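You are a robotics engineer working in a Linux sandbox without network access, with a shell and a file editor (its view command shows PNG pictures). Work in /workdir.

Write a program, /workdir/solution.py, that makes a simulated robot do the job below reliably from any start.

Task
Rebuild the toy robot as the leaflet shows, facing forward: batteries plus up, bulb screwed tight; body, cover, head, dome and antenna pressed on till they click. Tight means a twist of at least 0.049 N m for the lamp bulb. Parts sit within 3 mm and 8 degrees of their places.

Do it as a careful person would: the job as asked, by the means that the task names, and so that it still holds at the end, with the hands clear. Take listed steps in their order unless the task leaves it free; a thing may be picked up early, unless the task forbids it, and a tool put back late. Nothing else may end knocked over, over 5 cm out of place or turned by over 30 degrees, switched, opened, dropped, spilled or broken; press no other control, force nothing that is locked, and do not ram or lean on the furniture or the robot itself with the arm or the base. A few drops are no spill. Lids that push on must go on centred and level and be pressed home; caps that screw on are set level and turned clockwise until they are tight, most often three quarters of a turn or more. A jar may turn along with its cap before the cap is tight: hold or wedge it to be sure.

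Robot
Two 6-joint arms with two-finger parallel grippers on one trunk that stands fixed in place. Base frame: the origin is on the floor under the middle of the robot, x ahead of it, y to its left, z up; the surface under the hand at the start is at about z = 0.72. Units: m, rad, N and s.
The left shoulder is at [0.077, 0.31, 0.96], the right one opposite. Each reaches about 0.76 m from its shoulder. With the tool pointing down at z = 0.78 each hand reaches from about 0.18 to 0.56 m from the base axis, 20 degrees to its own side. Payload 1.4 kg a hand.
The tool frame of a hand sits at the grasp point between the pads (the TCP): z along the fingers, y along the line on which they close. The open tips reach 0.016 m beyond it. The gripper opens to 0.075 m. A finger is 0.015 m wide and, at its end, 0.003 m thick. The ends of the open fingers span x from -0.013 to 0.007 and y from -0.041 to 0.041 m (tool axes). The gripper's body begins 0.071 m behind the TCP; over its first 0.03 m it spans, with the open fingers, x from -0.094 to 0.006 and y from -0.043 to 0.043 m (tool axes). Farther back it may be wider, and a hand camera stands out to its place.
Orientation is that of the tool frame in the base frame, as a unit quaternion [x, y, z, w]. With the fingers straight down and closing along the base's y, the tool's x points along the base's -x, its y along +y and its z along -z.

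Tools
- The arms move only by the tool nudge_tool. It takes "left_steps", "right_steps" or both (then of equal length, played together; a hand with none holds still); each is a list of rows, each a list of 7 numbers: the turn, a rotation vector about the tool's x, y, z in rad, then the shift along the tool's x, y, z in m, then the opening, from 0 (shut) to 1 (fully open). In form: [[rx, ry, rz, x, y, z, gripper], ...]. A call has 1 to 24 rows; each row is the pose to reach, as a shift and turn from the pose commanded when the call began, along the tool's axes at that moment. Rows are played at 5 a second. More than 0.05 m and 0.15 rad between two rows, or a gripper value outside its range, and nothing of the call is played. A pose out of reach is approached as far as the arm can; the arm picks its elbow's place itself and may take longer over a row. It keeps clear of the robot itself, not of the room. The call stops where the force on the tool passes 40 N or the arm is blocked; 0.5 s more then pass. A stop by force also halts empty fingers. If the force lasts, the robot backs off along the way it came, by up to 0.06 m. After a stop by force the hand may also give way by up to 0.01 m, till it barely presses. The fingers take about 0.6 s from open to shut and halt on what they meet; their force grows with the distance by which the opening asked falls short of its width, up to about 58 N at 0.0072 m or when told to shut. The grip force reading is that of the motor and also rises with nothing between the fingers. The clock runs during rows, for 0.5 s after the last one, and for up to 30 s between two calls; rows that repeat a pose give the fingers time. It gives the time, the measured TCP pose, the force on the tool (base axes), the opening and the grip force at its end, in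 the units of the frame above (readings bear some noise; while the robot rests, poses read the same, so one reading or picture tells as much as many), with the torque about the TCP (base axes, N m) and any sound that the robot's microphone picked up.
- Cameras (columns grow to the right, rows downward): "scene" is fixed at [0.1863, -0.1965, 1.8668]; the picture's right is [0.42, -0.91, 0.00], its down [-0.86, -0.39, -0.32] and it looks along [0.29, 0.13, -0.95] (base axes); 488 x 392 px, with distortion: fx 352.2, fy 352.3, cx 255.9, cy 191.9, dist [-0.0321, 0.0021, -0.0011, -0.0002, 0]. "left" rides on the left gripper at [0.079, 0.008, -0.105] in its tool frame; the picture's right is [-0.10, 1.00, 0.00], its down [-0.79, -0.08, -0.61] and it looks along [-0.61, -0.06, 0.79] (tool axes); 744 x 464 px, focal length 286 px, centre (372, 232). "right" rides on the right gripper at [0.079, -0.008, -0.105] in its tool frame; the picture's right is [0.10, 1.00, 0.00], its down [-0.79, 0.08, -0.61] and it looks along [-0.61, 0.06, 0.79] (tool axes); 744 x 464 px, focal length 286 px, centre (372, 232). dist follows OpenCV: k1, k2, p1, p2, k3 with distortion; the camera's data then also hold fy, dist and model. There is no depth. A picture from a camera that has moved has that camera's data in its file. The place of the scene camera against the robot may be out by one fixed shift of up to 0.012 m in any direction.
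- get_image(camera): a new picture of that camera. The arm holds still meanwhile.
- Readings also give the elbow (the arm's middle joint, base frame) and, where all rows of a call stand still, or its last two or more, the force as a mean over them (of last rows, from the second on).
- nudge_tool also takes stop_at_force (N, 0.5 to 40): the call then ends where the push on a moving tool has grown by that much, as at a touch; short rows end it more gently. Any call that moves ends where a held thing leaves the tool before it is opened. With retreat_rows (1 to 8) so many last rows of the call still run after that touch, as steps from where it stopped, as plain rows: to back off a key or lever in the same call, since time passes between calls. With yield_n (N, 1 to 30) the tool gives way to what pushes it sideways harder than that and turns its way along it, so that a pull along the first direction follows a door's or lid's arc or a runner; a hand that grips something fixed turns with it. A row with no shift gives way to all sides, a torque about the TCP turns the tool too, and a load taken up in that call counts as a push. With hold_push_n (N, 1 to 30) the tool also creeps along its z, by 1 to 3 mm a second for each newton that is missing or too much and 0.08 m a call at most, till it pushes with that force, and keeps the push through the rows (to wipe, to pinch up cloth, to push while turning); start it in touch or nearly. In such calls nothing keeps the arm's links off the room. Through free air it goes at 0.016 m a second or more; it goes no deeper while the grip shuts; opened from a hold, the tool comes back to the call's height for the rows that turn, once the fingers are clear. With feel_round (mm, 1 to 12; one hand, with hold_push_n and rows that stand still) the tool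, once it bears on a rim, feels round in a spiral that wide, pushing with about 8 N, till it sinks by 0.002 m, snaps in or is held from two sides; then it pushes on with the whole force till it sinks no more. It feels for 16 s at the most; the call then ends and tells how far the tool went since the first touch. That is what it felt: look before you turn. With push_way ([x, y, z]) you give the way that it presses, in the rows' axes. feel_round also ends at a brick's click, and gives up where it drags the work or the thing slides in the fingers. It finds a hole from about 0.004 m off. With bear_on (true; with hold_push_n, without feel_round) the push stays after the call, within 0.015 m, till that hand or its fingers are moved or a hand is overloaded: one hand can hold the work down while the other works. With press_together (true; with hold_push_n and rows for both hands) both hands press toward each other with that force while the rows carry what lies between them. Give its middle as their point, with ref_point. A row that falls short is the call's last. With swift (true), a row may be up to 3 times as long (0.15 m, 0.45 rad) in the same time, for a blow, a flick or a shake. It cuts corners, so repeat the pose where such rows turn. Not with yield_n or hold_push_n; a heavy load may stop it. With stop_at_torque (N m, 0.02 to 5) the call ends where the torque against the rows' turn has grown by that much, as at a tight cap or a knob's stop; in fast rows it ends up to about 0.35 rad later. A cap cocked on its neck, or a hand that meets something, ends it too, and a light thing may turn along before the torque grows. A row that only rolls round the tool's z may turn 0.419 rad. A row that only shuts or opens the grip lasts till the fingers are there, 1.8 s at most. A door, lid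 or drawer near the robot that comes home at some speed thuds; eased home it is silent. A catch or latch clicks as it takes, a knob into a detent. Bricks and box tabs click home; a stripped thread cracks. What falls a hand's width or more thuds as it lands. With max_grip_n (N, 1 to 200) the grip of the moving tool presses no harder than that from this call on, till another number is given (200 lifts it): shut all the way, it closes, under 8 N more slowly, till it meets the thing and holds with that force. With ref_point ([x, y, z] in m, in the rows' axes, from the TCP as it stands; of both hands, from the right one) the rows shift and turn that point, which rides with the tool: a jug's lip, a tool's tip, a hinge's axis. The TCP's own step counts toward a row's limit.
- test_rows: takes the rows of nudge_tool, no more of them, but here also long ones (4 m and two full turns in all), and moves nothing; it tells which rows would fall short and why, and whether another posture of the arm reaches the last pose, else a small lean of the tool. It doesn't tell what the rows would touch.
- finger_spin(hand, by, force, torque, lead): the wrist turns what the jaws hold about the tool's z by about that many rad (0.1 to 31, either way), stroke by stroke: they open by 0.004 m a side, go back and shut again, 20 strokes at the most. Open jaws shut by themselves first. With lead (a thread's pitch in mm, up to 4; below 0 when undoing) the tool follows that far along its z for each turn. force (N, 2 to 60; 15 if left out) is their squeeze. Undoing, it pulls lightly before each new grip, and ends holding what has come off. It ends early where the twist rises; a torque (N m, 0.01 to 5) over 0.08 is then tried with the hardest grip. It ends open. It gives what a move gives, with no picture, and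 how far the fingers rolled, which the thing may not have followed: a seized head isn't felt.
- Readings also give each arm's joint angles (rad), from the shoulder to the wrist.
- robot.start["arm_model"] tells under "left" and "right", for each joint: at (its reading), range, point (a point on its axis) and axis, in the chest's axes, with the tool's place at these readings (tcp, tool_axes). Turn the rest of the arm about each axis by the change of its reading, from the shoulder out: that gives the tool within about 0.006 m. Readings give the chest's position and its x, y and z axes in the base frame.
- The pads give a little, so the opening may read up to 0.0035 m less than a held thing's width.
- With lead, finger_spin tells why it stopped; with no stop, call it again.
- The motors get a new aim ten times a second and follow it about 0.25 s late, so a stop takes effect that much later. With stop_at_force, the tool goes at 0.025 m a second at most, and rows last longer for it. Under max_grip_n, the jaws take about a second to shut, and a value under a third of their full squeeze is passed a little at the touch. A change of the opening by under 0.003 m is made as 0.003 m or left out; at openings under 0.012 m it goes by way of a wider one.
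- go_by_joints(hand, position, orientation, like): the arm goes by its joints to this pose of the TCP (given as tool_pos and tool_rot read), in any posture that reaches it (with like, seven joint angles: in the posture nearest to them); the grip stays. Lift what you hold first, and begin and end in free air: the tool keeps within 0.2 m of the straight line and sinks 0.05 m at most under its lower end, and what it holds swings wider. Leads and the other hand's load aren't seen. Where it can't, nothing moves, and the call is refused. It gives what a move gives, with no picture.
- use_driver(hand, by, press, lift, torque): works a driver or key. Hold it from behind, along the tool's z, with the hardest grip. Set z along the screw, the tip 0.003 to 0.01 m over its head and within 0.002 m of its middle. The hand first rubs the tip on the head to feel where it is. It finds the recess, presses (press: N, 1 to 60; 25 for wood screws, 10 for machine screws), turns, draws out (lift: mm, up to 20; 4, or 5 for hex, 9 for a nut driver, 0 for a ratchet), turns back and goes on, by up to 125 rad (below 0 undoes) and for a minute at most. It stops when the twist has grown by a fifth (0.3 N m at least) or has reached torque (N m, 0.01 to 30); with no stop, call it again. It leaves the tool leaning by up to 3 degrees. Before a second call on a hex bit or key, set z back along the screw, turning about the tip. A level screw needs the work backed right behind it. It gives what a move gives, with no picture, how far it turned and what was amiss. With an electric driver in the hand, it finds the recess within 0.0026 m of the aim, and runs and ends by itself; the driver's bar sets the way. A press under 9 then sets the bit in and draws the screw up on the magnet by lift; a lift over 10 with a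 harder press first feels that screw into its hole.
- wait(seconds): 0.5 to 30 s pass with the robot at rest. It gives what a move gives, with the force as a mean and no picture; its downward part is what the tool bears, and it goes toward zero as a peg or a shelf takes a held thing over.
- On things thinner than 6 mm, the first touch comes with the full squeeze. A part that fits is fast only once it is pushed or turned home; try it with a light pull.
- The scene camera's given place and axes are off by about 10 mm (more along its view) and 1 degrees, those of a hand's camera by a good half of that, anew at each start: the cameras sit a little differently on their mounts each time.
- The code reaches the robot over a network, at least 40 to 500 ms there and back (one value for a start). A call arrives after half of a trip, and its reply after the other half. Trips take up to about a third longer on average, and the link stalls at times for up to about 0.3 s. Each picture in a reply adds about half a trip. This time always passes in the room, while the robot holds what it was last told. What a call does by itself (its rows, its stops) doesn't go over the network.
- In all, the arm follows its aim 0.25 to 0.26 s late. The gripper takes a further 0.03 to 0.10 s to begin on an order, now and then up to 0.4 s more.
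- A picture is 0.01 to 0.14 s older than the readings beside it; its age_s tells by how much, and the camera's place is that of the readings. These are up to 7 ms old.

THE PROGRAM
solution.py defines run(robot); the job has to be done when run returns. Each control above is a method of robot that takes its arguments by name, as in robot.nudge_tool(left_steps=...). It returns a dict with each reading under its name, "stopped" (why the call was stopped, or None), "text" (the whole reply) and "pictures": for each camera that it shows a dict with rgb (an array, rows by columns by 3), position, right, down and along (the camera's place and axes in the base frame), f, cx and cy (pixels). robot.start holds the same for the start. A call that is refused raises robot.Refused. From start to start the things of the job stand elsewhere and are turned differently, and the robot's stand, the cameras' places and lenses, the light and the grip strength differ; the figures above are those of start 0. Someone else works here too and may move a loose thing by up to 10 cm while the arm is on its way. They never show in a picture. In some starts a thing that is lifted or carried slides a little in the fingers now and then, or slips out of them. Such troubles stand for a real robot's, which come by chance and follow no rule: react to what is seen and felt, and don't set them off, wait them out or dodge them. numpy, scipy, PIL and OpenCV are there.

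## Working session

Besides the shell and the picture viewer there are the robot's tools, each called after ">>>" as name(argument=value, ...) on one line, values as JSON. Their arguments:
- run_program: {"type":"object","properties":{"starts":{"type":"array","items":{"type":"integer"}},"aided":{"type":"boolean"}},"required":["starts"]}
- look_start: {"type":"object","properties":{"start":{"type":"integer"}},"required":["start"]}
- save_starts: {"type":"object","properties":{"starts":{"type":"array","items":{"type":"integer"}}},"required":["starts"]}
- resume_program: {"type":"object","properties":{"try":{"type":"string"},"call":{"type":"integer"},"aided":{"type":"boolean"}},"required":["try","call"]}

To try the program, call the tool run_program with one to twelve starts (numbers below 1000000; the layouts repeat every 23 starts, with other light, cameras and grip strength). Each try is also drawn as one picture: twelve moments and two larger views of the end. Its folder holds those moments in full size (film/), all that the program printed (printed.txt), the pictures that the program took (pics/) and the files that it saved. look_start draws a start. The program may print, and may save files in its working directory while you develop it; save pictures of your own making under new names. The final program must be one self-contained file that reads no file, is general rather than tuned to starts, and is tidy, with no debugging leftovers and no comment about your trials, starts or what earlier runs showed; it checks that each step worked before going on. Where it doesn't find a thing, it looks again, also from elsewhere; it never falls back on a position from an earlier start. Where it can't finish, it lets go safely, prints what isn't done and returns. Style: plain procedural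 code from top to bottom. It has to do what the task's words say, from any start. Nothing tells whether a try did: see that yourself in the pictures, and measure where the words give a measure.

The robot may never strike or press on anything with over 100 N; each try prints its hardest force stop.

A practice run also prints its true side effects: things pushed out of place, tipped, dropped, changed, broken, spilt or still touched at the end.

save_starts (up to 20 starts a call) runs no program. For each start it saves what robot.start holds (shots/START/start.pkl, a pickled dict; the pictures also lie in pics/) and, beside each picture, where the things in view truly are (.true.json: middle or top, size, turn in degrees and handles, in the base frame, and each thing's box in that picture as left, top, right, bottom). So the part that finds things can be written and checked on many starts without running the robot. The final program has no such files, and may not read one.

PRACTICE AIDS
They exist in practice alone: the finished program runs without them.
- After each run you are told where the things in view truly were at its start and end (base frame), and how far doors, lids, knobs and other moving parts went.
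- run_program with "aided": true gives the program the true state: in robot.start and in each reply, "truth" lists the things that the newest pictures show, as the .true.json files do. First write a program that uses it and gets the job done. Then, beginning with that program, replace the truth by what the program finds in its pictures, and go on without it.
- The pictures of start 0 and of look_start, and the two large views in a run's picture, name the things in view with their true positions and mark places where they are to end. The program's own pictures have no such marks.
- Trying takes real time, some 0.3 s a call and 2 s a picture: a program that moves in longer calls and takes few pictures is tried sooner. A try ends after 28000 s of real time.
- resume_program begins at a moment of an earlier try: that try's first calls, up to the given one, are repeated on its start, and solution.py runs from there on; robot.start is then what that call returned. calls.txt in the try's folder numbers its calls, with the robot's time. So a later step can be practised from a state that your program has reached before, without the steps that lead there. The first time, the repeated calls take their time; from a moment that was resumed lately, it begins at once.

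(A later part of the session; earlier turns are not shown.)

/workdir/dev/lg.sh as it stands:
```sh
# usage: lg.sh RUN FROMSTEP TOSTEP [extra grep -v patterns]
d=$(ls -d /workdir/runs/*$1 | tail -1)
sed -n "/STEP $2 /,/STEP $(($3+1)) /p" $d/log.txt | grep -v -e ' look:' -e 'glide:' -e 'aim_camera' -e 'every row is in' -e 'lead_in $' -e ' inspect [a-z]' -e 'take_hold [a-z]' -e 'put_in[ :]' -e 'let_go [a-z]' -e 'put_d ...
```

>>> run_program(starts=[238,251,252,250,246,237,235,249,248,231,245,239], aided=true)

```text
start 238: the program ran to its end; ended at 2462 s after 1116 calls; force stops 0; side effects: none; picture: runs/032_start238/film.png
truly, at the start (base frame, m): track base middle [0.487, -0.072, 0.767], turned 46.0 degrees; robot leg middle [0.575, 0.307, 0.745], turned 40.0 degrees; robot leg middle [0.456, 0.269, 0.745], turned 109.0 degrees; battery middle [0.455, 0.212, 0.748], turned -93.0 degrees; battery middle [0.452, 0.162, 0.748], turned -93.0 degrees; dial panel middle [0.449, 0.09, 0.754], turned -93.0 degrees; robot arm middle [0.57, -0.215, 0.779], turned -90.0 degrees; robot arm middle [0.57, -0.32, 0.779], turned -90.0 degrees; robot body middle [0.601, 0.093, 0.762], turned -95.0 degrees; shoulder cover middle [0.502, -0.25, 0.751], turned -90.0 degrees; robot head middle [0.496, -0.425, 0.741], turned 122.0 degrees; lamp bulb middle [0.613, -0.291, 0.727], turned 131.0 degrees; lamp dome middle [0.328, -0.213, 0.739], turned -51.0 degrees; antenna middle [0.401, -0.287, 0.726], turned 81.0 degrees; foam block middle [0.505, -0.28, 0.762], turned -90.0 degrees; foam block middle [0.516, 0.139, 0.728], turned -93.0 degrees
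truly, at the end (base frame, m): track base middle [0.318, -0.037, 0.767], turned -93.0 degrees; robot leg middle [0.32, -0.018, 0.775], turned 87.0 degrees; robot leg middle [0.317, -0.057, 0.775], turned 88.0 degrees; robot arm middle [0.32, 0.024, 0.864], turned 88.0 degrees; robot arm middle [0.316, -0.099, 0.864], turned -92.0 degrees; robot body middle [0.318, -0.037, 0.838], turned -92.0 degrees; shoulder cover middle [0.318, -0.037, 0.885], turned -92.0 degrees; robot head middle [0.318, -0.037, 0.912], turned -89.0 degrees; lamp dome middle [0.318, -0.037, 0.95], turned 165.0 degrees; antenna middle [0.318, -0.037, 0.985], turned 127.0 degrees; foam block middle [0.508, -0.304, 0.762], turned -87.0 degrees; blue t-shirt middle [0.513, -0.671, 0.752], its own corners (two of the hem, then the upper outer ends) [[0.434, -0.675, 0.721], [0.506, -0.667, 0.721], [0.562, -0.769, 0.721], [0.458, -0.594, 0.721]], the middle of its top edge [0.597, -0.693, 0.725], 21% lying open; foam block middle [0.516, 0.139, 0.728], turned -93.0 degrees
bas27 leg41 leg39 bod200* bat41 bat39 pan48 cov49 arm39 arm61 hea63 bul195 dom131 ant85 cpu314 mem366

start 251: the program ran to its end; ended at 6766 s after 3380 calls; force stops 0; side effects: none; picture: runs/032_start251/film.png
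truly, at the start (base frame, m): track base middle [0.551, -0.028, 0.767], turned 3.0 degrees; robot leg middle [0.566, 0.353, 0.745], turned -47.0 degrees; robot leg middle [0.571, 0.207, 0.761], turned 178.0 degrees; battery middle [0.488, 0.248, 0.748], turned -96.0 degrees; battery middle [0.52, 0.308, 0.744], turned -105.0 degrees; dial panel middle [0.475, 0.126, 0.754], turned -96.0 degrees; robot arm middle [0.62, -0.165, 0.779], turned -90.0 degrees; robot arm middle [0.62, -0.27, 0.779], turned -90.0 degrees; robot body middle [0.539, 0.126, 0.762], turned -114.0 degrees; shoulder cover middle [0.552, -0.2, 0.751], turned -90.0 degrees; robot head middle [0.647, -0.361, 0.749], turned 36.0 degrees; lamp bulb middle [0.483, -0.347, 0.727], turned 32.0 degrees; lamp dome middle [0.37, -0.192, 0.739], turned 115.0 degrees; antenna middle [0.668, -0.275, 0.726], turned 94.0 degrees; foam block middle [0.555, -0.23, 0.762], turned -90.0 degrees; foam block middle [0.545, 0.171, 0.728], turned -96.0 degrees
truly, at the end (base frame, m): track base middle [0.321, -0.036, 0.767], turned -87.0 degrees; robot leg middle [0.323, -0.056, 0.775], turned 93.0 degrees; robot leg middle [0.321, -0.016, 0.775], turned -87.0 degrees; dial panel middle [0.301, -0.037, 0.853], turned -86.0 degrees; robot arm middle [0.325, -0.097, 0.864], turned -86.0 degrees; robot body middle [0.321, -0.036, 0.838], turned -87.0 degrees; shoulder cover middle [0.321, -0.036, 0.885], turned -86.0 degrees; robot head middle [0.321, -0.036, 0.912], turned -90.0 degrees; lamp bulb middle [0.321, -0.036, 0.937], turned -55.0 degrees; lamp dome middle [0.321, -0.036, 0.95], turned 135.0 degrees; antenna middle [0.33, -0.211, 0.726], turned -2.0 degrees; foam block middle [0.524, -0.207, 0.762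], turned -91.0 degrees; blue t-shirt middle [0.563, -0.621, 0.752], its own corners (two of the hem, then the upper outer ends) [[0.484, -0.625, 0.721], [0.556, -0.617, 0.721], [0.612, -0.719, 0.721], [0.508, -0.544, 0.721]], the middle of its top edge [0.647, -0.643, 0.725], 21% lying open; foam block middle [0.545, 0.171, 0.728], turned -96.0 degrees; red price sign middle [0.29, -0.75, 0.737], turned -90.0 degrees; green size sign middle [0.37, -0.75, 0.737], turned -90.0 degrees
bas25 leg44 leg42 bod93 bat42 bat40 pan38 cov46 arm41 arm64 hea103 bul162 dom105 ant!2437************ cpu744 mem365

start 252: the program ran to its end; ended at 2317 s after 1040 calls; force stops 0; side effects: none; picture: runs/032_start252/film.png
truly, at the start (base frame, m): track base middle [0.599, -0.082, 0.767], turned 159.0 degrees; robot leg middle [0.546, 0.125, 0.761], turned -33.0 degrees; robot leg middle [0.575, 0.276, 0.745], turned 102.0 degrees; battery middle [0.499, 0.203, 0.748], turned -94.0 degrees; battery middle [0.521, 0.249, 0.744], turned 116.0 degrees; dial panel middle [0.49, 0.081, 0.754], turned -94.0 degrees; robot arm middle [0.62, -0.215, 0.779], turned -90.0 degrees; robot arm middle [0.62, -0.32, 0.779], turned -90.0 degrees; robot body middle [0.643, 0.073, 0.762], turned 66.0 degrees; shoulder cover middle [0.552, -0.25, 0.751], turned -90.0 degrees; robot head middle [0.516, -0.376, 0.757], turned 15.0 degrees; lamp dome middle [0.412, -0.094, 0.739], turned -129.0 degrees; antenna middle [0.543, -0.469, 0.726], turned -71.0 degrees; foam block middle [0.555, -0.28, 0.762], turned -90.0 degrees
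truly, at the end (base frame, m): track base middle [0.314, -0.048, 0.767], turned -90.0 degrees; robot leg middle [0.314, -0.068, 0.775], turned 90.0 degrees; robot leg middle [0.314, -0.028, 0.775], turned 91.0 degrees; robot arm middle [0.312, 0.014, 0.864], turned 91.0 degrees; robot arm middle [0.316, -0.109, 0.864], turned -89.0 degrees; robot body middle [0.313, -0.048, 0.838], turned -89.0 degrees; shoulder cover middle [0.313, -0.048, 0.885], turned -89.0 degrees; robot head middle [0.314, -0.048, 0.912], turned -92.0 degrees; lamp dome middle [0.314, -0.048, 0.95], turned -87.0 degrees; antenna middle [0.314, -0.048, 0.985], turned -85.0 degrees; foam block middle [0.53, -0.258, 0.762], turned -92.0 degrees; blue t-shirt middle [0.563, -0.671, 0.752], its own corners (two of the hem, then the upper outer ends) [[0.484, -0.675, 0.721], [0.556, -0.667, 0.721], [0.612, -0.769, 0.721], [0.508, -0.594, 0.721]], the middle of its top edge [0.647, -0.693, 0.725], 21% lying open
bas26 leg43 leg36 bod121 bat51 bat54 pan42 cov45 arm39 arm56 hea99* bul240 dom74 ant56 cpu276 mem367

start 250: the program ran to its end; ended at 1984 s after 950 calls; force stops 0; side effects: none; picture: runs/032_start250/film.png
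truly, at the start (base frame, m): track base middle [0.609, -0.073, 0.767], turned -64.0 degrees; robot leg middle [0.577, 0.284, 0.745], turned -87.0 degrees; robot leg middle [0.472, 0.29, 0.733], turned 18.0 degrees; battery middle [0.49, 0.21, 0.748], turned -90.0 degrees; battery middle [0.49, 0.16, 0.748], turned -90.0 degrees; dial panel middle [0.49, 0.088, 0.754], turned -90.0 degrees; robot arm middle [0.62, -0.215, 0.779], turned -90.0 degrees; robot arm middle [0.62, -0.32, 0.779], turned -90.0 degrees; robot body middle [0.667, 0.084, 0.759], turned -68.0 degrees; shoulder cover middle [0.552, -0.25, 0.751], turned -90.0 degrees; robot head middle [0.52, -0.414, 0.741], turned -85.0 degrees; lamp bulb middle [0.487, -0.305, 0.742], turned -90.0 degrees; lamp dome middle [0.47, -0.074, 0.74], turned -130.0 degrees; antenna middle [0.447, -0.332, 0.726], turned 81.0 degrees; foam block middle [0.555, -0.28, 0.762], turned -90.0 degrees; foam block middle [0.555, 0.14, 0.728], turned -90.0 degrees
truly, at the end (base frame, m): track base middle [0.325, -0.048, 0.767], turned -94.0 degrees; robot leg middle [0.327, -0.028, 0.775], turned 86.0 degrees; robot leg middle [0.324, -0.068, 0.775], turned -94.0 degrees; robot arm middle [0.32, -0.109, 0.864], turned -95.0 degrees; robot arm middle [0.33, 0.013, 0.864], turned 86.0 degrees; robot body middle [0.325, -0.048, 0.838], turned -94.0 degrees; shoulder cover middle [0.325, -0.048, 0.885], turned -94.0 degrees; robot head middle [0.325, -0.048, 0.912], turned -90.0 degrees; lamp dome middle [0.325, -0.048, 0.95], turned -63.0 degrees; antenna middle [0.325, -0.048, 0.985], turned -84.0 degrees; foam block middle [0.555, -0.28, 0.762], turned -90.0 degrees; foam block middle [0.555, 0.14, 0.728], turned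 -90.0 degrees; blue t-shirt middle [0.563, -0.671, 0.752], its own corners (two of the hem, then the upper outer ends) [[0.484, -0.675, 0.721], [0.556, -0.667, 0.721], [0.612, -0.769, 0.721], [0.508, -0.594, 0.721]], the middle of its top edge [0.647, -0.693, 0.725], 21% lying open
bas27 leg65 leg45 bod121 bat42 bat44 pan45 cov43 arm42 arm66 hea62 bul136 dom92 ant62 cpu163 mem368

start 246: the program ran to its end; ended at 2001 s after 953 calls; force stops 0; side effects: none; picture: runs/032_start246/film.png
truly, at the start (base frame, m): track base middle [0.588, -0.073, 0.767], turned -4.0 degrees; robot leg middle [0.705, 0.142, 0.735], turned -123.0 degrees; robot leg middle [0.481, 0.186, 0.761], turned -174.0 degrees; battery middle [0.563, 0.25, 0.744], turned 50.0 degrees; battery middle [0.499, 0.263, 0.744], turned 111.0 degrees; dial panel middle [0.49, 0.088, 0.754], turned -90.0 degrees; robot arm middle [0.62, -0.215, 0.779], turned -90.0 degrees; robot arm middle [0.62, -0.32, 0.779], turned -90.0 degrees; robot body middle [0.569, 0.085, 0.762], turned -129.0 degrees; shoulder cover middle [0.552, -0.25, 0.751], turned -90.0 degrees; robot head middle [0.573, -0.41, 0.749], turned 103.0 degrees; lamp bulb middle [0.49, -0.397, 0.727], turned 72.0 degrees; lamp dome middle [0.367, -0.224, 0.739], turned 91.0 degrees; antenna middle [0.492, -0.474, 0.726], turned -122.0 degrees; red price sign middle [0.29, -0.8, 0.737], turned -90.0 degrees; green size sign middle [0.37, -0.8, 0.737], turned -90.0 degrees
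truly, at the end (base frame, m): track base middle [0.314, -0.041, 0.767], turned -90.0 degrees; robot leg middle [0.315, -0.021, 0.775], turned 90.0 degrees; robot leg middle [0.314, -0.061, 0.775], turned -90.0 degrees; robot arm middle [0.315, -0.102, 0.864], turned -89.0 degrees; robot arm middle [0.313, 0.02, 0.864], turned 91.0 degrees; robot body middle [0.314, -0.041, 0.838], turned -90.0 degrees; shoulder cover middle [0.314, -0.041, 0.885], turned -89.0 degrees; robot head middle [0.314, -0.041, 0.912], turned -93.0 degrees; lamp dome middle [0.314, -0.041, 0.95], turned 135.0 degrees; antenna middle [0.314, -0.041, 0.985], turned -81.0 degrees; foam block middle [0.555, -0.28, 0.762], turned -90.0 degrees; blue t-shirt middle [0.563, -0.671, 0.752], its own corners (two of the hem, then the upper outer ends) [[0.484, -0.675, 0.721], [0.556, -0.667, 0.721], [0.612, -0.769, 0.721], [0.508, -0.594, 0.721]], the middle of its top edge [0.647, -0.693, 0.725], 21% lying open; foam block middle [0.555, 0.14, 0.728], turned -90.0 degrees
bas24 leg46 leg123 bod87 bat38 bat38 pan52 cov45 arm40 arm60 hea82 bul127 dom75 ant58 cpu193 mem367

start 237: the program ran to its end; ended at 2433 s after 1195 calls; force stops 0; side effects: none; picture: runs/032_start237/film.png
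truly, at the start (base frame, m): track base middle [0.577, -0.063, 0.767], turned -40.0 degrees; robot leg middle [0.589, 0.273, 0.745], turned -48.0 degrees; robot leg middle [0.577, 0.197, 0.761], turned -89.0 degrees; battery middle [0.491, 0.26, 0.744], turned -76.0 degrees; battery middle [0.547, 0.276, 0.744], turned -85.0 degrees; dial panel middle [0.49, 0.088, 0.754], turned -90.0 degrees; robot arm middle [0.62, -0.215, 0.779], turned -90.0 degrees; robot arm middle [0.62, -0.32, 0.779], turned -90.0 degrees; robot body middle [0.64, 0.093, 0.762], turned -135.0 degrees; shoulder cover middle [0.552, -0.25, 0.751], turned -90.0 degrees; robot head middle [0.513, -0.351, 0.757], turned 171.0 degrees; lamp bulb middle [0.485, -0.402, 0.727], turned -156.0 degrees; lamp dome middle [0.37, -0.155, 0.74], turned -113.0 degrees; antenna middle [0.451, -0.36, 0.726], turned 169.0 degrees; foam block middle [0.555, -0.28, 0.762], turned -90.0 degrees
truly, at the end (base frame, m): track base middle [0.317, -0.043, 0.767], turned -90.0 degrees; robot leg middle [0.317, -0.023, 0.775], turned 90.0 degrees; robot leg middle [0.317, -0.063, 0.775], turned -90.0 degrees; robot arm middle [0.317, -0.105, 0.864], turned -90.0 degrees; robot arm middle [0.317, 0.018, 0.864], turned 90.0 degrees; robot body middle [0.316, -0.043, 0.838], turned -90.0 degrees; shoulder cover middle [0.316, -0.043, 0.885], turned -90.0 degrees; robot head middle [0.317, -0.043, 0.912], turned -92.0 degrees; lamp bulb middle [0.317, -0.043, 0.937], turned -135.0 degrees; lamp dome middle [0.317, -0.043, 0.95], turned -5.0 degrees; antenna middle [0.317, -0.043, 0.985], turned -88.0 degrees; foam block middle [0.575, -0.278, 0.762], turned -88.0 degrees; blue t-shirt middle [0.563, -0.671,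 0.752], its own corners (two of the hem, then the upper outer ends) [[0.484, -0.675, 0.721], [0.556, -0.667, 0.721], [0.612, -0.769, 0.721], [0.508, -0.594, 0.721]], the middle of its top edge [0.647, -0.693, 0.725], 21% lying open; foam block middle [0.555, 0.14, 0.728], turned -90.0 degrees
bas25 leg47 leg45 bod95 bat40 bat37 pan39 cov42 arm39 arm59 hea62 bul133 dom57 ant416** cpu213 mem363

start 235: the program ran to its end; ended at 1841 s after 936 calls; force stops 0; side effects: none; picture: runs/032_start235/film.png
truly, at the start (base frame, m): track base middle [0.591, -0.085, 0.767], turned -83.0 degrees; robot leg middle [0.477, 0.3, 0.745], turned 31.0 degrees; robot leg middle [0.571, 0.273, 0.745], turned 18.0 degrees; battery middle [0.491, 0.246, 0.744], turned 167.0 degrees; battery middle [0.492, 0.156, 0.748], turned -90.0 degrees; dial panel middle [0.492, 0.084, 0.754], turned -90.0 degrees; robot arm middle [0.62, -0.215, 0.779], turned -90.0 degrees; robot arm middle [0.62, -0.32, 0.779], turned -90.0 degrees; robot body middle [0.607, 0.066, 0.762], turned 149.0 degrees; shoulder cover middle [0.553, -0.25, 0.751], turned -90.0 degrees; robot head middle [0.576, -0.409, 0.749], turned -15.0 degrees; lamp bulb middle [0.45, -0.362, 0.727], turned -179.0 degrees; lamp dome middle [0.484, -0.198, 0.755], turned 3.0 degrees; antenna middle [0.487, -0.41, 0.726], turned 102.0 degrees; foam block middle [0.557, 0.137, 0.728], turned -90.0 degrees; red price sign middle [0.29, -0.8, 0.737], turned -90.0 degrees
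truly, at the end (base frame, m): track base middle [0.319, -0.034, 0.767], turned -92.0 degrees; robot leg middle [0.318, -0.055, 0.775], turned 87.0 degrees; robot leg middle [0.319, -0.015, 0.775], turned 88.0 degrees; robot arm middle [0.317, -0.096, 0.864], turned -91.0 degrees; robot body middle [0.318, -0.034, 0.838], turned -92.0 degrees; shoulder cover middle [0.318, -0.034, 0.885], turned -91.0 degrees; foam block middle [0.555, -0.28, 0.762], turned -90.0 degrees; blue t-shirt middle [0.563, -0.671, 0.752], its own corners (two of the hem, then the upper outer ends) [[0.484, -0.675, 0.721], [0.556, -0.667, 0.721], [0.612, -0.769, 0.721], [0.508, -0.594, 0.721]], the middle of its top edge [0.647, -0.693, 0.725], 21% lying open
bas24 leg46 leg41 bod118 bat40 bat43 pan35 cov49 arm45 arm57 hea64 bul163 dom87 ant66 cpu208 mem364

start 249: the program ran to its end; ended at 1832 s after 879 calls; force stops 0; side effects: none; picture: runs/032_start249/film.png
truly, at the start (base frame, m): track base middle [0.602, -0.072, 0.767], turned -39.0 degrees; robot leg middle [0.623, 0.174, 0.761], turned -162.0 degrees; robot leg middle [0.576, 0.278, 0.745], turned -115.0 degrees; battery middle [0.49, 0.21, 0.748], turned -90.0 degrees; battery middle [0.49, 0.16, 0.748], turned -90.0 degrees; dial panel middle [0.49, 0.088, 0.754], turned -90.0 degrees; robot arm middle [0.62, -0.215, 0.779], turned -90.0 degrees; robot arm middle [0.62, -0.32, 0.779], turned -90.0 degrees; robot body middle [0.584, 0.082, 0.762], turned -20.0 degrees; shoulder cover middle [0.552, -0.25, 0.751], turned -90.0 degrees; robot head middle [0.566, -0.413, 0.741], turned -151.0 degrees; lamp bulb middle [0.478, -0.394, 0.727], turned 3.0 degrees; lamp dome middle [0.473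, -0.24, 0.755], turned -30.0 degrees; antenna middle [0.445, -0.349, 0.726], turned 158.0 degrees; red price sign middle [0.29, -0.8, 0.737], turned -90.0 degrees; green size sign middle [0.37, -0.8, 0.737], turned -90.0 degrees
truly, at the end (base frame, m): track base middle [0.33, -0.037, 0.767], turned -89.0 degrees; robot leg middle [0.33, -0.017, 0.775], turned -89.0 degrees; robot leg middle [0.331, -0.057, 0.775], turned -89.0 degrees; robot arm middle [0.332, -0.099, 0.864], turned -88.0 degrees; robot arm middle [0.329, 0.024, 0.864], turned 92.0 degrees; robot body middle [0.33, -0.037, 0.838], turned -88.0 degrees; shoulder cover middle [0.33, -0.037, 0.885], turned -88.0 degrees; robot head middle [0.33, -0.037, 0.912], turned -90.0 degrees; lamp dome middle [0.33, -0.037, 0.95], turned 48.0 degrees; antenna middle [0.33, -0.037, 0.985], turned 127.0 degrees; foam block middle [0.555, -0.28, 0.762], turned -90.0 degrees; foam block middle [0.555, 0.14, 0.728], turned -90.0 degrees; blue t-shirt middle [0.563, -0.671, 0.752], its own corners (two of the hem, then the upper outer ends) [[0.484, -0.675, 0.721], [0.556, -0.667, 0.721], [0.612, -0.769, 0.721], [0.508, -0.594, 0.721]], the middle of its top edge [0.647, -0.693, 0.725], 21% lying open
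bas26 leg41 leg39 bod92 bat41 bat53 pan38 cov44 arm39 arm58 hea64 bul157 dom56 ant73 cpu193 mem366

start 248: the program ran to its end; ended at 1835 s after 894 calls; force stops 0; side effects: none; picture: runs/032_start248/film.png
truly, at the start (base frame, m): track base middle [0.663, -0.116, 0.767], turned -94.0 degrees; robot leg middle [0.579, 0.243, 0.733], turned -171.0 degrees; robot leg middle [0.562, 0.098, 0.761], turned 102.0 degrees; battery middle [0.556, 0.214, 0.744], turned -54.0 degrees; battery middle [0.502, 0.095, 0.748], turned -86.0 degrees; dial panel middle [0.507, 0.023, 0.754], turned -86.0 degrees; robot arm middle [0.62, -0.265, 0.779], turned -90.0 degrees; robot arm middle [0.62, -0.37, 0.779], turned -90.0 degrees; robot body middle [0.645, 0.026, 0.762], turned -132.0 degrees; shoulder cover middle [0.552, -0.3, 0.751], turned -90.0 degrees; robot head middle [0.574, -0.479, 0.741], turned -36.0 degrees; lamp bulb middle [0.473, -0.449, 0.727], turned 42.0 degrees; lamp dome middle [0.479, -0.298, 0.755], turned -129.0 degrees; antenna middle [0.459, -0.499, 0.726], turned 174.0 degrees; red price sign middle [0.29, -0.85, 0.737], turned -90.0 degrees; green size sign middle [0.37, -0.85, 0.737], turned -90.0 degrees
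truly, at the end (base frame, m): track base middle [0.313, -0.043, 0.767], turned -86.0 degrees; robot leg middle [0.312, -0.023, 0.775], turned -87.0 degrees; robot leg middle [0.314, -0.062, 0.775], turned 93.0 degrees; robot arm middle [0.318, -0.104, 0.864], turned -85.0 degrees; robot arm middle [0.308, 0.019, 0.864], turned 95.0 degrees; robot body middle [0.312, -0.043, 0.838], turned -86.0 degrees; shoulder cover middle [0.312, -0.043, 0.885], turned -85.0 degrees; robot head middle [0.313, -0.043, 0.912], turned 91.0 degrees; lamp dome middle [0.313, -0.043, 0.95], turned -115.0 degrees; antenna middle [0.313, -0.043, 0.985], turned -112.0 degrees; foam block middle [0.555, -0.331, 0.762], turned -90.0 degrees
bas26 leg41 leg45 bod98 bat43 bat39 pan41 cov47 arm39 arm64 hea63 bul142 dom88 ant60 cpu169 mem363

start 231: the program ran to its end; ended at 2089 s after 1107 calls; force stops 0; side effects: none; picture: runs/032_start231/film.png
truly, at the start (base frame, m): track base middle [0.556, -0.174, 0.767], turned -77.0 degrees; robot leg middle [0.662, 0.185, 0.733], turned 2.0 degrees; robot leg middle [0.536, 0.103, 0.761], turned 176.0 degrees; battery middle [0.49, 0.11, 0.748], turned -90.0 degrees; battery middle [0.513, 0.17, 0.744], turned 71.0 degrees; dial panel middle [0.49, -0.012, 0.754], turned -90.0 degrees; robot arm middle [0.62, -0.315, 0.779], turned -90.0 degrees; robot arm middle [0.62, -0.42, 0.779], turned -90.0 degrees; robot body middle [0.586, -0.024, 0.762], turned -103.0 degrees; shoulder cover middle [0.553, -0.35, 0.751], turned -90.0 degrees; robot head middle [0.691, -0.497, 0.742], turned -92.0 degrees; lamp bulb middle [0.515, -0.549, 0.727], turned 37.0 degrees; lamp dome middle [0.368, -0.298, 0.739], turned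 109.0 degrees; antenna middle [0.454, -0.474, 0.726], turned -180.0 degrees; foam block middle [0.555, -0.38, 0.762], turned -90.0 degrees
truly, at the end (base frame, m): track base middle [0.334, -0.031, 0.767], turned -88.0 degrees; robot leg middle [0.333, -0.011, 0.775], turned -89.0 degrees; robot leg middle [0.335, -0.051, 0.775], turned -89.0 degrees; dial panel middle [0.313, -0.032, 0.853], turned -88.0 degrees; robot arm middle [0.333, 0.03, 0.864], turned 91.0 degrees; robot arm middle [0.335, -0.092, 0.864], turned -89.0 degrees; robot body middle [0.333, -0.031, 0.838], turned -89.0 degrees; shoulder cover middle [0.333, -0.031, 0.885], turned -89.0 degrees; robot head middle [0.334, -0.031, 0.912], turned -92.0 degrees; lamp dome middle [0.334, -0.031, 0.95], turned 162.0 degrees; antenna middle [0.334, -0.031, 0.985], turned -137.0 degrees; foam block middle [0.556, -0.38, 0.762], turned -90.0 degrees
bas36* leg43 leg67 bod96 bat46 bat37 pan42 cov43 arm49 arm60 hea116 bul157 dom80 ant176 cpu204 mem367

start 245: the program ran to its end; ended at 2211 s after 1060 calls; force stops 0; side effects: none; picture: runs/032_start245/film.png
truly, at the start (base frame, m): track base middle [0.546, -0.179, 0.767], turned 141.0 degrees; robot leg middle [0.486, 0.196, 0.745], turned 65.0 degrees; robot leg middle [0.534, 0.054, 0.761], turned 57.0 degrees; battery middle [0.49, 0.11, 0.748], turned -90.0 degrees; battery middle [0.547, 0.149, 0.744], turned -157.0 degrees; dial panel middle [0.49, -0.012, 0.754], turned -90.0 degrees; robot arm middle [0.62, -0.315, 0.779], turned -90.0 degrees; robot arm middle [0.62, -0.42, 0.779], turned -90.0 degrees; robot body middle [0.603, -0.024, 0.762], turned -33.0 degrees; shoulder cover middle [0.553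, -0.35, 0.751], turned -90.0 degrees; robot head middle [0.571, -0.525, 0.741], turned -134.0 degrees; lamp bulb middle [0.449, -0.368, 0.727], turned 170.0 degrees; lamp dome middle [0.379, -0.297, 0.739], turned 30.0 degrees; antenna middle [0.467, -0.564, 0.726], turned 20.0 degrees
truly, at the end (base frame, m): track base middle [0.314, -0.052, 0.767], turned -87.0 degrees; robot leg middle [0.315, -0.072, 0.775], turned -87.0 degrees; robot leg middle [0.312, -0.032, 0.775], turned 93.0 degrees; dial panel middle [0.293, -0.053, 0.853], turned -86.0 degrees; robot arm middle [0.318, -0.113, 0.864], turned -86.0 degrees; robot arm middle [0.31, 0.009, 0.864], turned 94.0 degrees; robot body middle [0.313, -0.052, 0.838], turned -86.0 degrees; shoulder cover middle [0.313, -0.052, 0.885], turned -86.0 degrees; robot head middle [0.314, -0.052, 0.912], turned -90.0 degrees; lamp dome middle [0.314, -0.052, 0.95], turned 134.0 degrees; antenna middle [0.314, -0.052, 0.985], turned -46.0 degrees; foam block middle [0.578, -0.378, 0.762], turned -88.0 degrees
bas32 leg46 leg38 bod99 bat56 bat42 pan60 cov44 arm40 arm66 hea63 bul242* dom107 ant67 cpu254 mem360

start 239: the program ran to its end; ended at 1947 s after 934 calls; force stops 0; side effects: none; picture: runs/032_start239/film.png
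truly, at the start (base frame, m): track base middle [0.49, -0.12, 0.767], turned -60.0 degrees; robot leg middle [0.604, 0.186, 0.761], turned -65.0 degrees; robot leg middle [0.506, 0.233, 0.735], turned -173.0 degrees; battery middle [0.45, 0.151, 0.748], turned -87.0 degrees; battery middle [0.458, 0.224, 0.744], turned -60.0 degrees; dial panel middle [0.457, 0.03, 0.754], turned -87.0 degrees; robot arm middle [0.57, -0.265, 0.779], turned -90.0 degrees; robot arm middle [0.57, -0.37, 0.779], turned -90.0 degrees; robot body middle [0.517, 0.033, 0.762], turned -75.0 degrees; shoulder cover middle [0.503, -0.3, 0.751], turned -90.0 degrees; robot head middle [0.502, -0.448, 0.752], turned 109.0 degrees; lamp bulb middle [0.437, -0.355, 0.742], turned -90.0 degrees; lamp dome middle [0.356, -0.237, 0.739], turned -164.0 degrees; antenna middle [0.503, -0.513, 0.726], turned 71.0 degrees; foam block middle [0.505, -0.33, 0.762], turned -90.0 degrees; foam block middle [0.519, 0.085, 0.728], turned -87.0 degrees
truly, at the end (base frame, m): track base middle [0.318, -0.048, 0.767], turned -86.0 degrees; robot leg middle [0.317, -0.028, 0.775], turned 94.0 degrees; robot leg middle [0.32, -0.068, 0.775], turned 94.0 degrees; dial panel middle [0.297, -0.049, 0.853], turned -86.0 degrees; robot arm middle [0.324, -0.109, 0.864], turned -85.0 degrees; robot arm middle [0.313, 0.013, 0.864], turned 95.0 degrees; robot body middle [0.318, -0.048, 0.838], turned -86.0 degrees; shoulder cover middle [0.318, -0.048, 0.885], turned -85.0 degrees; robot head middle [0.318, -0.048, 0.912], turned -89.0 degrees; lamp dome middle [0.318, -0.048, 0.95], turned -135.0 degrees; antenna middle [0.318, -0.048, 0.985], turned -88.0 degrees; foam block middle [0.506, -0.33, 0.762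], turned -90.0 degrees; blue t-shirt middle [0.513, -0.72, 0.752], its own corners (two of the hem, then the upper outer ends) [[0.434, -0.725, 0.721], [0.506, -0.717, 0.721], [0.563, -0.819, 0.721], [0.459, -0.644, 0.721]], the middle of its top edge [0.597, -0.743, 0.725], 21% lying open
bas25 leg61 leg42 bod107 bat44 bat37 pan40 cov44 arm43 arm58 hea62 bul137 dom113 ant63 cpu182 mem367
```

```bash
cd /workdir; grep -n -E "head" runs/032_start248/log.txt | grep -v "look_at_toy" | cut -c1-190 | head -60
```

```text
21:[23 32s]  adopt: head q0.69 rivals 23 est [583, -478, 741] y-36 t0 true [574, -479, 741] y-36 t0
33:[37 55s]  adopt: head q0.75 rivals 1 est [586, -473, 741] y145 t0 true [574, -479, 741] y-36 t0
35:[37 55s]  look: r rack=0.82 base=0.82 cover=0.76 arm 1=0.81 arm 2=0.82 head=0.77 dome=0.78 antenna=0.75
37:[40 59s]  look: r rack=0.90 tray=0.86 base=0.79 leg 1=0.80 leg 2=0.60 body=0.76 battery 1=0.73 battery 2=0.75 panel=0.82 cover=0.81 arm 1=0.80 arm 2=0.79 head=0.73
41:[46 67s]  look: r rack=0.86 arm 1=0.81 arm 2=0.85 head=0.76
43:[49 71s]  look: r rack=0.89 tray=0.74 base=0.82 body=0.85 cover=0.81 arm 2=0.80 head=0.73 bulb=0.74 dome=0.75 antenna=0.69
45:[52 75s]  look: r rack=0.88 tray=0.85 base=0.76 leg 1=0.69 leg 2=0.61 battery 1=0.72 battery 2=0.68 panel=0.72 cover=0.82 arm 2=0.77 head=0.74 bulb=0.73 dome=0.71 antenna=0.72
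76:[77 126s]  look: r rack=0.72 tray=0.88 base=0.79 leg 1=0.70 body=0.71 battery 1=0.78 panel=0.77 cover=0.63 arm 1=0.56 arm 2=0.58 head=0.50 dome=0.69 antenna=0.64
140:[124 223s]   look: l rack=0.63 tray=0.86 base=0.90 leg 2=0.77 body=0.71 battery 2=0.78 panel=0.84 cover=0.61 arm 1=0.47 head=0.45 dome=0.70
222:[199 384s]  look: r base=0.75 leg 1=0.77 leg 2=0.72 body=0.90 head=0.84 bulb=0.77 antenna=0.74
228:[202 391s]   look: r rack=0.86 body=0.88 head=0.81 bulb=0.62 antenna=0.66
448:[390 765s]   look: r rack=0.89 cover=0.84 arm 1=0.86 arm 2=0.76 head=0.73
557:[488 956s]  look: l rack=0.90 tray=0.88 base=0.80 cover=0.82 arm 1=0.90 arm 2=0.81 head=0.63 dome=0.75
575:[501 982s]  look: r arm 2=0.86 rack=0.86 head=0.85
616:[537 1048s] ======== STEP 10 ('head', 'cover', (0, 0, 20), 0)
633:[556 1091s]  inspect head
636:[559 1097s]   look: r head=0.84
637:[559 1097s]  inspect: head True doubt 1.5 rivals 0 est [587, -472, 742] y145 t0 true [574, -479, 741] y-36 t0
638:[559 1097s] locate: head
639:[559 1097s] plan: head cost 0.3 right w44 lean 22>22 last True to [ 0.32 -0.04  0.89] pad [ 2.  0. 23.]
640:[559 1097s] take_hold head
642:[563 1102s]  look: r head=0.84 antenna=0.72
648:[568 1113s] look: r head=0.82
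649:[568 1113s] check_hold head 0.82 moved [-0.0 0.1 -0.1 -0.8 -0.0 0.0] w43.5 est [589, -472, 772] y145 t0 true [576, -478, 771] y-36 t0
650:[568 1113s] plan: head cost 0.2 right w44 lean 23>23 last True to [ 0.32 -0.04  0.89] pad [ 3. -0. 23.]
651:[568 1113s] put_in head
653:[572 1122s]  look: r head=0.77
654:[572 1122s]  check_hold head 0.77 moved [-0.2 -0.2 0.1 0.1 0.1 -0.2] w43.5 est [321, -39, 934] y-79 t1 true [315, -44, 934] y100 t1
657:[576 1129s]  look: l leg 1=0.60 body=0.82 cover=0.69 arm 1=0.66 head=0.87 | r cover=0.75 head=0.77
662:[580 1135s]   look: l leg 1=0.51 body=0.83 cover=0.67 arm 1=0.62 head=0.88 | r cover=0.72 head=0.79
666:[587 1148s]   look: l leg 1=0.52 body=0.83 cover=0.65 arm 1=0.61 head=0.87 | r cover=0.71 head=0.77
669:[591 1155s]   look: l leg 1=0.52 body=0.84 cover=0.61 arm 1=0.61 head=0.88 | r cover=0.69 head=0.77
678:[595 1164s]  let_go head
683:[600 1171s]  look: l leg 1=0.52 body=0.84 cover=0.66 head=0.79 | r cover=0.69 head=0.79
686:[600 1171s] ======== STEP 11 ('bulb', 'head', (0, 0, 32), 0)
712:[622 1236s]  look: l head=0.74 bulb=0.78 | r head=0.85 bulb=0.59
717:[626 1242s]   look: l head=0.73 bulb=0.70 | r head=0.80 bulb=0.48
721:[632 1258s]   look: l head=0.72 bulb=0.77 | r cover=0.68 arm 1=0.69 head=0.68
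732:[638 1266s]  look: l head=0.74 bulb=0.79 | r cover=0.55 head=0.79 bulb=0.48
737:[645 1282s]   look: r bulb=0.70 cover=0.64 arm 1=0.82 arm 2=0.84 head=0.77
742:[653 1301s]   look: l base=0.84 | r base=0.62 cover=0.62 arm 1=0.79 arm 2=0.87 head=0.74 bulb=0.60
746:[660 1318s]   look: l base=0.84 | r base=0.65 cover=0.68 arm 1=0.80 head=0.73 bulb=0.66
749:[666 1334s]   look: l base=0.85 | r base=0.63 cover=0.60 arm 1=0.80 arm 2=0.86 head=0.73 bulb=0.68
753:[674 1353s]   look: l base=0.85 | r base=0.66 cover=0.64 arm 1=0.80 arm 2=0.86 head=0.72 bulb=0.68
757:[682 1373s]   look: l base=0.85 | r base=0.65 cover=0.65 arm 1=0.79 arm 2=0.87 head=0.72 bulb=0.63
761:[689 1390s]   look: l base=0.85 | r base=0.65 cover=0.65 arm 1=0.79 arm 2=0.89 head=0.72 bulb=0.60
764:[695 1405s]   look: l base=0.85 | r base=0.62 cover=0.64 arm 1=0.78 arm 2=0.87 head=0.72 bulb=0.61
768:[703 1426s]   look: l base=0.85 | r base=0.64 cover=0.68 arm 1=0.79 arm 2=0.88 head=0.68 bulb=0.65
772:[711 1446s]   look: l base=0.85 | r base=0.65 cover=0.67 arm 1=0.81 arm 2=0.86 head=0.68 bulb=0.65
776:[718 1463s]   look: l base=0.85 | r base=0.66 cover=0.66 arm 1=0.82 arm 2=0.88 head=0.68 bulb=0.63
780:[725 1480s]   look: l base=0.85 | r base=0.61 cover=0.67 arm 1=0.75 arm 2=0.88 head=0.73 bulb=0.66
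784:[733 1503s]   look: l base=0.86 | r base=0.67 cover=0.69 arm 1=0.76 arm 2=0.86 head=0.75 bulb=0.67
793:[742 1518s]  look: l base=0.82 | r base=0.67 cover=0.70 arm 1=0.83 head=0.70 bulb=0.66
796:[742 1518s] ======== STEP 12 ('dome', 'head', (0, 0, 40), 0)
799:[746 1524s]  look: r head=0.73 cover=0.65 arm 1=0.75 bulb=0.69
804:[754 1543s]  look: r tray=0.94 base=0.58 cover=0.68 arm 1=0.83 head=0.75 bulb=0.63
813:[763 1563s]  look: r head=0.77 cover=0.68 arm 1=0.79 bulb=0.65
818:[771 1582s]  look: r tray=0.93 base=0.64 cover=0.62 arm 1=0.86 head=0.77 bulb=0.61
850:[794 1625s]  look: l base=0.79 leg 2=0.71 body=0.86 panel=0.78 cover=0.69 arm 1=0.63 arm 2=0.83 head=0.70 bulb=0.80 dome=0.80 | r cover=0.73 arm 1=0.91 head=0.80 bulb=0.53 dome=0.69
855:[798 1632s]   look: l base=0.81 leg 2=0.71 body=0.87 panel=0.78 cover=0.70 arm 1=0.62 arm 2=0.83 head=0.67 dome=0.77 | r cover=0.71 arm 1=0.84 head=0.81 dome=0.78
```

```bash
cd /workdir; W=160 bash dev/lg.sh 032_start251 13 13 | head -120
```

```text
[899] ======== STEP 13 ('antenna', 'dome', (0, 0, 31), 0)
[899] locate 
[900] TEXT test_rows right hand would fall short: row 15, 16, 17, 18, 19 (row 15: the arm can't take that pose from this posture; short by 0.027 m and 5.201 rad
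[907] inspect: antenna True doubt 1.8 rivals 0 est [666, -269, 726] y6 t89 true [668, -275, 726] y94 t90
[907] locate: antenna
[907] plan: None
[907] make_way 
[907] way_out: antenna -> rack right w22 way [-1. -0. -0.] travel 35 cost 0.1
[907] shove rack est [553, -226, 762] y-89 t0 true [555, -230, 762] y-90 t0
[913] bring 1 [-0.2 0.1 0.2 2.4 -0.8 -9.7] > [-0.1 0.0 0.1 -0.7 -0.5 -1.2]
[923] push_along: [0.0 -0.0 0.1 -1.7 1.8 -1.4] F[-2.7, -0.4, -0.2]
[929] inspect: rack True doubt 1.7 rivals 0 est [517, -228, 762] y-89 t0 true [520, -231, 762] y-90 t0
[929] shove: est [517, -228, 762] y-89 t0 true [520, -231, 762] y-90 t0
[929] make_way: True
[929] locate 
[932] inspect: antenna True doubt 1.8 rivals 0 est [666, -269, 726] y6 t90 true [668, -275, 726] y94 t90
[932] locate: antenna
[932] plan: None
[932] make_way 
[932] way_out: antenna -> rack right w22 way [-0.64  0.77 -0.  ] travel 35 cost 6.0
[932] shove rack est [517, -228, 762] y-89 t0 true [520, -231, 762] y-90 t0
[936] bring 1 [-0.2 0.1 0.1 1.4 -1.1 -10.6] > [-0.1 0.2 0.0 -0.5 0.0 -0.7]
[938] bring 1 [-0.1 0.2 -0.0 -0.3 -1.2 -2.0] > [0.2 0.1 0.0 0.8 -0.5 0.9]
[948] push_along: [0.1 0.1 0.2 -1.3 3.9 0.8] F[1.1, -0.9, 0.2]
[954] inspect: rack True doubt 1.6 rivals 0 est [496, -204, 762] y-89 t0 true [499, -207, 762] y-91 t0
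[954] shove: est [496, -204, 762] y-89 t0 true [499, -207, 762] y-91 t0
[954] make_way: True
[954] locate 
[957] inspect: antenna True doubt 1.7 rivals 0 est [667, -269, 726] y6 t90 true [668, -275, 726] y94 t90
[957] locate: antenna
[957] plan: antenna cost 12.1 right w48 lean 38>8 last False to [ 0.33 -0.19  0.73] pad [ 1. 12. 24.]
[962] bring 1 [-0.1 0.1 0.6 10.0 4.3 -17.3] > [-0.1 0.4 0.3 -1.6 2.0 -2.4]
[964] bring 1 [-0.1 0.6 0.3 -2.5 2.1 -3.2] > [-0.0 0.1 0.1 0.8 0.4 -0.2]
[965] take_hold: width 46.7/48.0 force 20.6 off [-0.0 0.1 -0.0 -0.4 -0.0 0.7]
[967] check_hold antenna 0.67 moved [0.3 -0.1 -0.9 -1.1 -0.0 -0.3] w46.7 est [668, -269, 756] y7 t89 true [669, -276, 756] y115 t89
[967] plan: antenna cost 7.8 right w47 lean 39>7 last False to [ 0.33 -0.19  0.73] pad [-0. 13. 24.]
[970] check_hold antenna 0.65 moved [-0.0 -1.2 -0.3 -0.1 -0.1 -0.0] w46.7 est [329, -209, 748] y0 t90 true [332, -210, 748] y0 t89
[974] let_go: est [328, -210, 725] y0 t90 true [332, -210, 748] y0 t89
[975] locate 
[978] inspect: antenna True doubt 1.5 rivals 0 est [327, -210, 726] y0 t91 true [331, -211, 726] y-1 t90
[978] locate: antenna
[978] plan: antenna cost 4.6 right w12 lean 46>45 last True to [ 0.32 -0.04  0.96] pad [  0. -11.  20.]
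[984] bring 1 [-0.2 0.2 -0.9 -0.5 17.2 -12.0] > [0.0 -0.1 -0.1 1.5 -0.2 1.0]
[986] take_hold: width 10.7/11.6 force 25.7 off [-0.0 0.1 -0.1 0.0 -0.0 0.7]
[988] check_hold antenna 0.80 moved [-0.0 1.6 -0.1 0.1 -0.1 1.5] w10.7 est [327, -205, 754] y180 t89 true [330, -211, 756] y-1 t90
[988] plan: antenna cost 2.2 right w11 lean 46>43 last True to [ 0.32 -0.04  0.96] pad [  0. -12.  22.]
[992] check_hold antenna 0.83 moved [0.1 -0.0 0.1 0.9 0.0 -1.2] w10.7 est [316, -37, 1007] y-90 t1 true [323, -40, 1010] y-139 t2
[996] try_poses antenna 27 moved [0.5 -1.1 0.0 1.1 0.2 3.7]
[996] off [1.1 -1.7 0.0 1.9 2.3 25.3] s0.70 doubt 0.75
[997] bring 1 [1.7 1.1 -0.2 -2.6 1.8 -13.3] > [0.2 0.0 -0.2 0.7 0.3 0.6]
[999] off [0.1 -0.5 0.0 0.3 -1.4 11.5] s0.68 doubt 0.53
[1003] bring 4 [0.5 0.1 -0.4 1.3 0.2 -1.3] > [0.9 0.3 -0.1 0.1 -0.2 -0.4]
[1004] dip: 8.6 z 968.9 F[-2.4, -0.8, 2.3]
[1006] off [-0.5 -0.6 0.0 -0.1 0.1 7.4] s0.70 doubt 0.46
[1007] press: 2.0 at [314.4 -37.  968.3] lean 44.2 F[3.0, -0.2, 4.1]
[1010] off [-0.6 -0.8 0.0 0.5 -0.2 7.3] s0.68 doubt 0.42
[1011] dip: -2.9 z 971.9 F[2.1, 0.8, -0.4]
[1015] bring 4 [0.5 -0.2 -0.3 0.3 0.3 0.0] > [0.2 -0.8 0.1 0.0 -0.0 -0.9]
[1016] dip: 9.1 z 969.7 F[-0.4, -0.3, 0.2]
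[1018] off [-2.0 0.3 0.0 -1.2 -0.0 8.3] s0.66 doubt 0.44
[1019] press: 2.0 at [314.8 -35.8 969.6] lean 45.6 F[1.0, -0.7, 4.4]
[1022] off [-2.0 0.3 0.0 -1.3 -0.1 8.4] s0.66 doubt 0.41
[1023] dip: -1.8 z 972.2 F[1.5, -0.5, -0.5]
[1026] bring 3 [-0.5 -1.7 -0.0 0.2 -1.5 -0.2] > [0.1 -0.7 -0.4 0.1 -0.1 0.6]
[1027] dip: 7.6 z 970.2 F[-0.3, -2.2, 1.6]
[1029] off [-1.6 0.4 0.0 -1.2 -0.2 8.3] s0.66 doubt 0.42
[1030] press: 2.0 at [314.8 -35.8 969.7] lean 45.6 F[0.3, -0.7, 4.9]
[1033] off [-1.6 0.4 0.0 -1.1 -0.1 8.5] s0.65 doubt 0.40
[1034] dip: -1.7 z 972.0 F[3.1, -0.2, 0.8]
[1034] lead_in: False
[1037] off [-1.2 0.5 0.0 -1.4 -0.4 18.1] s0.66 doubt 0.46
[1038] TEXT test_rows left hand would fall short: row 20, 21, 22, 23, 24 (row 20: joint 6 at its end (1 is at the shoulder); short by 0.013 m and 3.019 rad; ano
[1042] off [-1.5 0.5 0.0 -1.9 -0.4 18.2] s0.73 doubt 0.50
[1043] bring 1 [-0.5 -1.5 -0.4 0.1 -2.1 -6.2] > [0.4 -0.9 -1.1 0.0 -0.3 -0.4]
[1045] off [-1.0 -0.6 0.0 -0.2 -0.3 12.4] s0.71 doubt 0.43
[1049] bring 4 [0.6 -1.0 -0.8 0.1 -0.3 -2.2] > [0.7 -0.3 -1.3 0.1 -0.2 -1.4]
[1050] dip: 9.6 z 969.6 F[0.1, -1.1, 2.0]
[1052] off [-1.2 -0.9 0.0 0.1 -0.0 7.8] s0.71 doubt 0.40
[1053] press: 2.0 at [315.2 -37.3 968.7] lean 44.3 F[2.8, -0.3, 4.1]
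[1056] off [-1.3 -1.0 0.0 0.5 0.0 7.4] s0.68 doubt 0.39
[1057] dip: -2.8 z 971.7 F[2.2, -0.4, 0.2]
[1061] bring 4 [0.9 -0.9 -0.8 0.6 0.5 0.3] > [0.7 -0.3 -1.1 -0.3 0.0 0.3]
[1062] dip: 7.9 z 969.8 F[0.5, -0.9, 1.2]
[1064] off [-1.1 -0.2 0.0 -1.4 0.3 8.4] s0.68 doubt 0.40
[1065] press: 2.0 at [315.7 -35.7 969.7] lean 45.3 F[0.7, -0.7, 3.1]
[1068] off [-1.2 -0.3 0.0 -1.5 0.5 8.5] s0.73 doubt 0.37
[1069] dip: -1.7 z 971.4 F[1.5, -0.3, 0.8]
[1072] bring 3 [0.2 -1.0 -0.9 -1.3 -1.8 0.7] > [0.5 1.0 -2.1 -0.0 0.1 -0.2]
[1073] dip: 8.4 z 969.9 F[-1.8, -1.1, 0.6]
[1075] off [0.1 -0.1 0.0 -0.8 -1.2 8.3] s0.65 doubt 0.40
[1076] press: 2.0 at [313.7 -36.2 969.6] lean 45.2 F[2.2, 0.1, 4.5]
[1079] off [0.1 -0.2 0.0 -1.0 -1.4 8.5] s0.70 doubt 0.37
[1080] dip: -1.7 z 971.6 F[2.8, -0.3, -0.4]
[1084] bring 4 [-0.0 0.2 -2.2 1.5 -0.7 0.4] > [0.9 -0.8 -0.5 0.1 -0.1 0.0]
[1085] dip: 8.2 z 969.8 F[-2.5, -0.7, 1.1]
[1087] off [-1.5 -0.7 0.0 -1.2 0.1 8.4] s0.67 doubt 0.40
[1088] press: 2.0 at [315.3 -36.  969.7] lean 45.0 F[1.7, -0.8, 3.9]
[1091] off [-1.5 -0.7 0.0 -1.0 0.2 8.5] s0.70 doubt 0.37
[1092] dip: -1.7 z 972.1 F[2.0, 0.2, 0.2]
[1096] bring 4 [0.6 -1.2 -0.2 -0.1 -1.8 -0.1] > [1.4 0.5 -0.7 0.1 -0.2 -0.8]
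[1097] dip: 9.0 z 969.0 F[-3.2, -2.4, 0.7]
[1099] off [-0.7 -1.0 0.0 0.1 0.1 7.5] s0.71 doubt 0.38
[1100] press: 2.0 at [315.1 -37.4 968.6] lean 44.4 F[3.0, -1.4, 3.8]
[1103] off [-0.8 -1.2 0.0 0.7 0.1 7.3] s0.69 doubt 0.37
[1104] dip: -2.9 z 970.9 F[1.7, -0.7, 1.0]
[1104] lead_in: False
[1107] off [-0.5 -1.0 0.0 0.1 0.1 19.2] s0.70 doubt 0.42
[1112] off [-0.7 0.6 0.0 -1.0 -0.3 19.6] s0.68 doubt 0.49
[1114] bring 2 [-0.6 -0.8 -0.1 0.1 -1.2 -7.6] > [0.0 -0.1 -0.1 -0.3 -0.3 -0.8]
[1116] off [-0.2 0.2 0.0 -0.1 0.2 12.8] s0.73 doubt 0.41
[1120] bring 4 [-0.2 -0.2 -0.2 -0.3 -0.2 -2.6] > [-0.2 -0.4 -0.7 0.3 -0.2 1.0]
[1121] dip: 7.2 z 968.7 F[-2.5, -0.2, 1.2]
[1123] off [-1.0 0.6 0.0 -0.8 -0.5 7.2] s0.74 doubt 0.41
[1124] press: 2.0 at [313.8 -35.8 968.5] lean 44.0 F[3.3, 0.0, 3.3]
[1127] off [-1.2 0.7 0.0 -0.8 -0.7 7.2] s0.75 doubt 0.38
[1128] dip: -3.0 z 972.4 F[1.1, -0.8, -1.1]
[1131] bring 3 [-1.0 -0.7 -0.8 1.5 -0.0 -0.5] > [-0.7 -0.4 -0.5 -0.1 -0.0 0.4]
[1132] dip: 7.8 z 969.9 F[-1.5, -0.8, 1.7]
[1134] off [-1.1 1.1 0.0 -1.8 0.9 8.4] s0.76 doubt 0.40
[1135] press: 2.0 at [315.6 -34.5 969.6] lean 44.2 F[-0.3, -0.5, 3.9]
```

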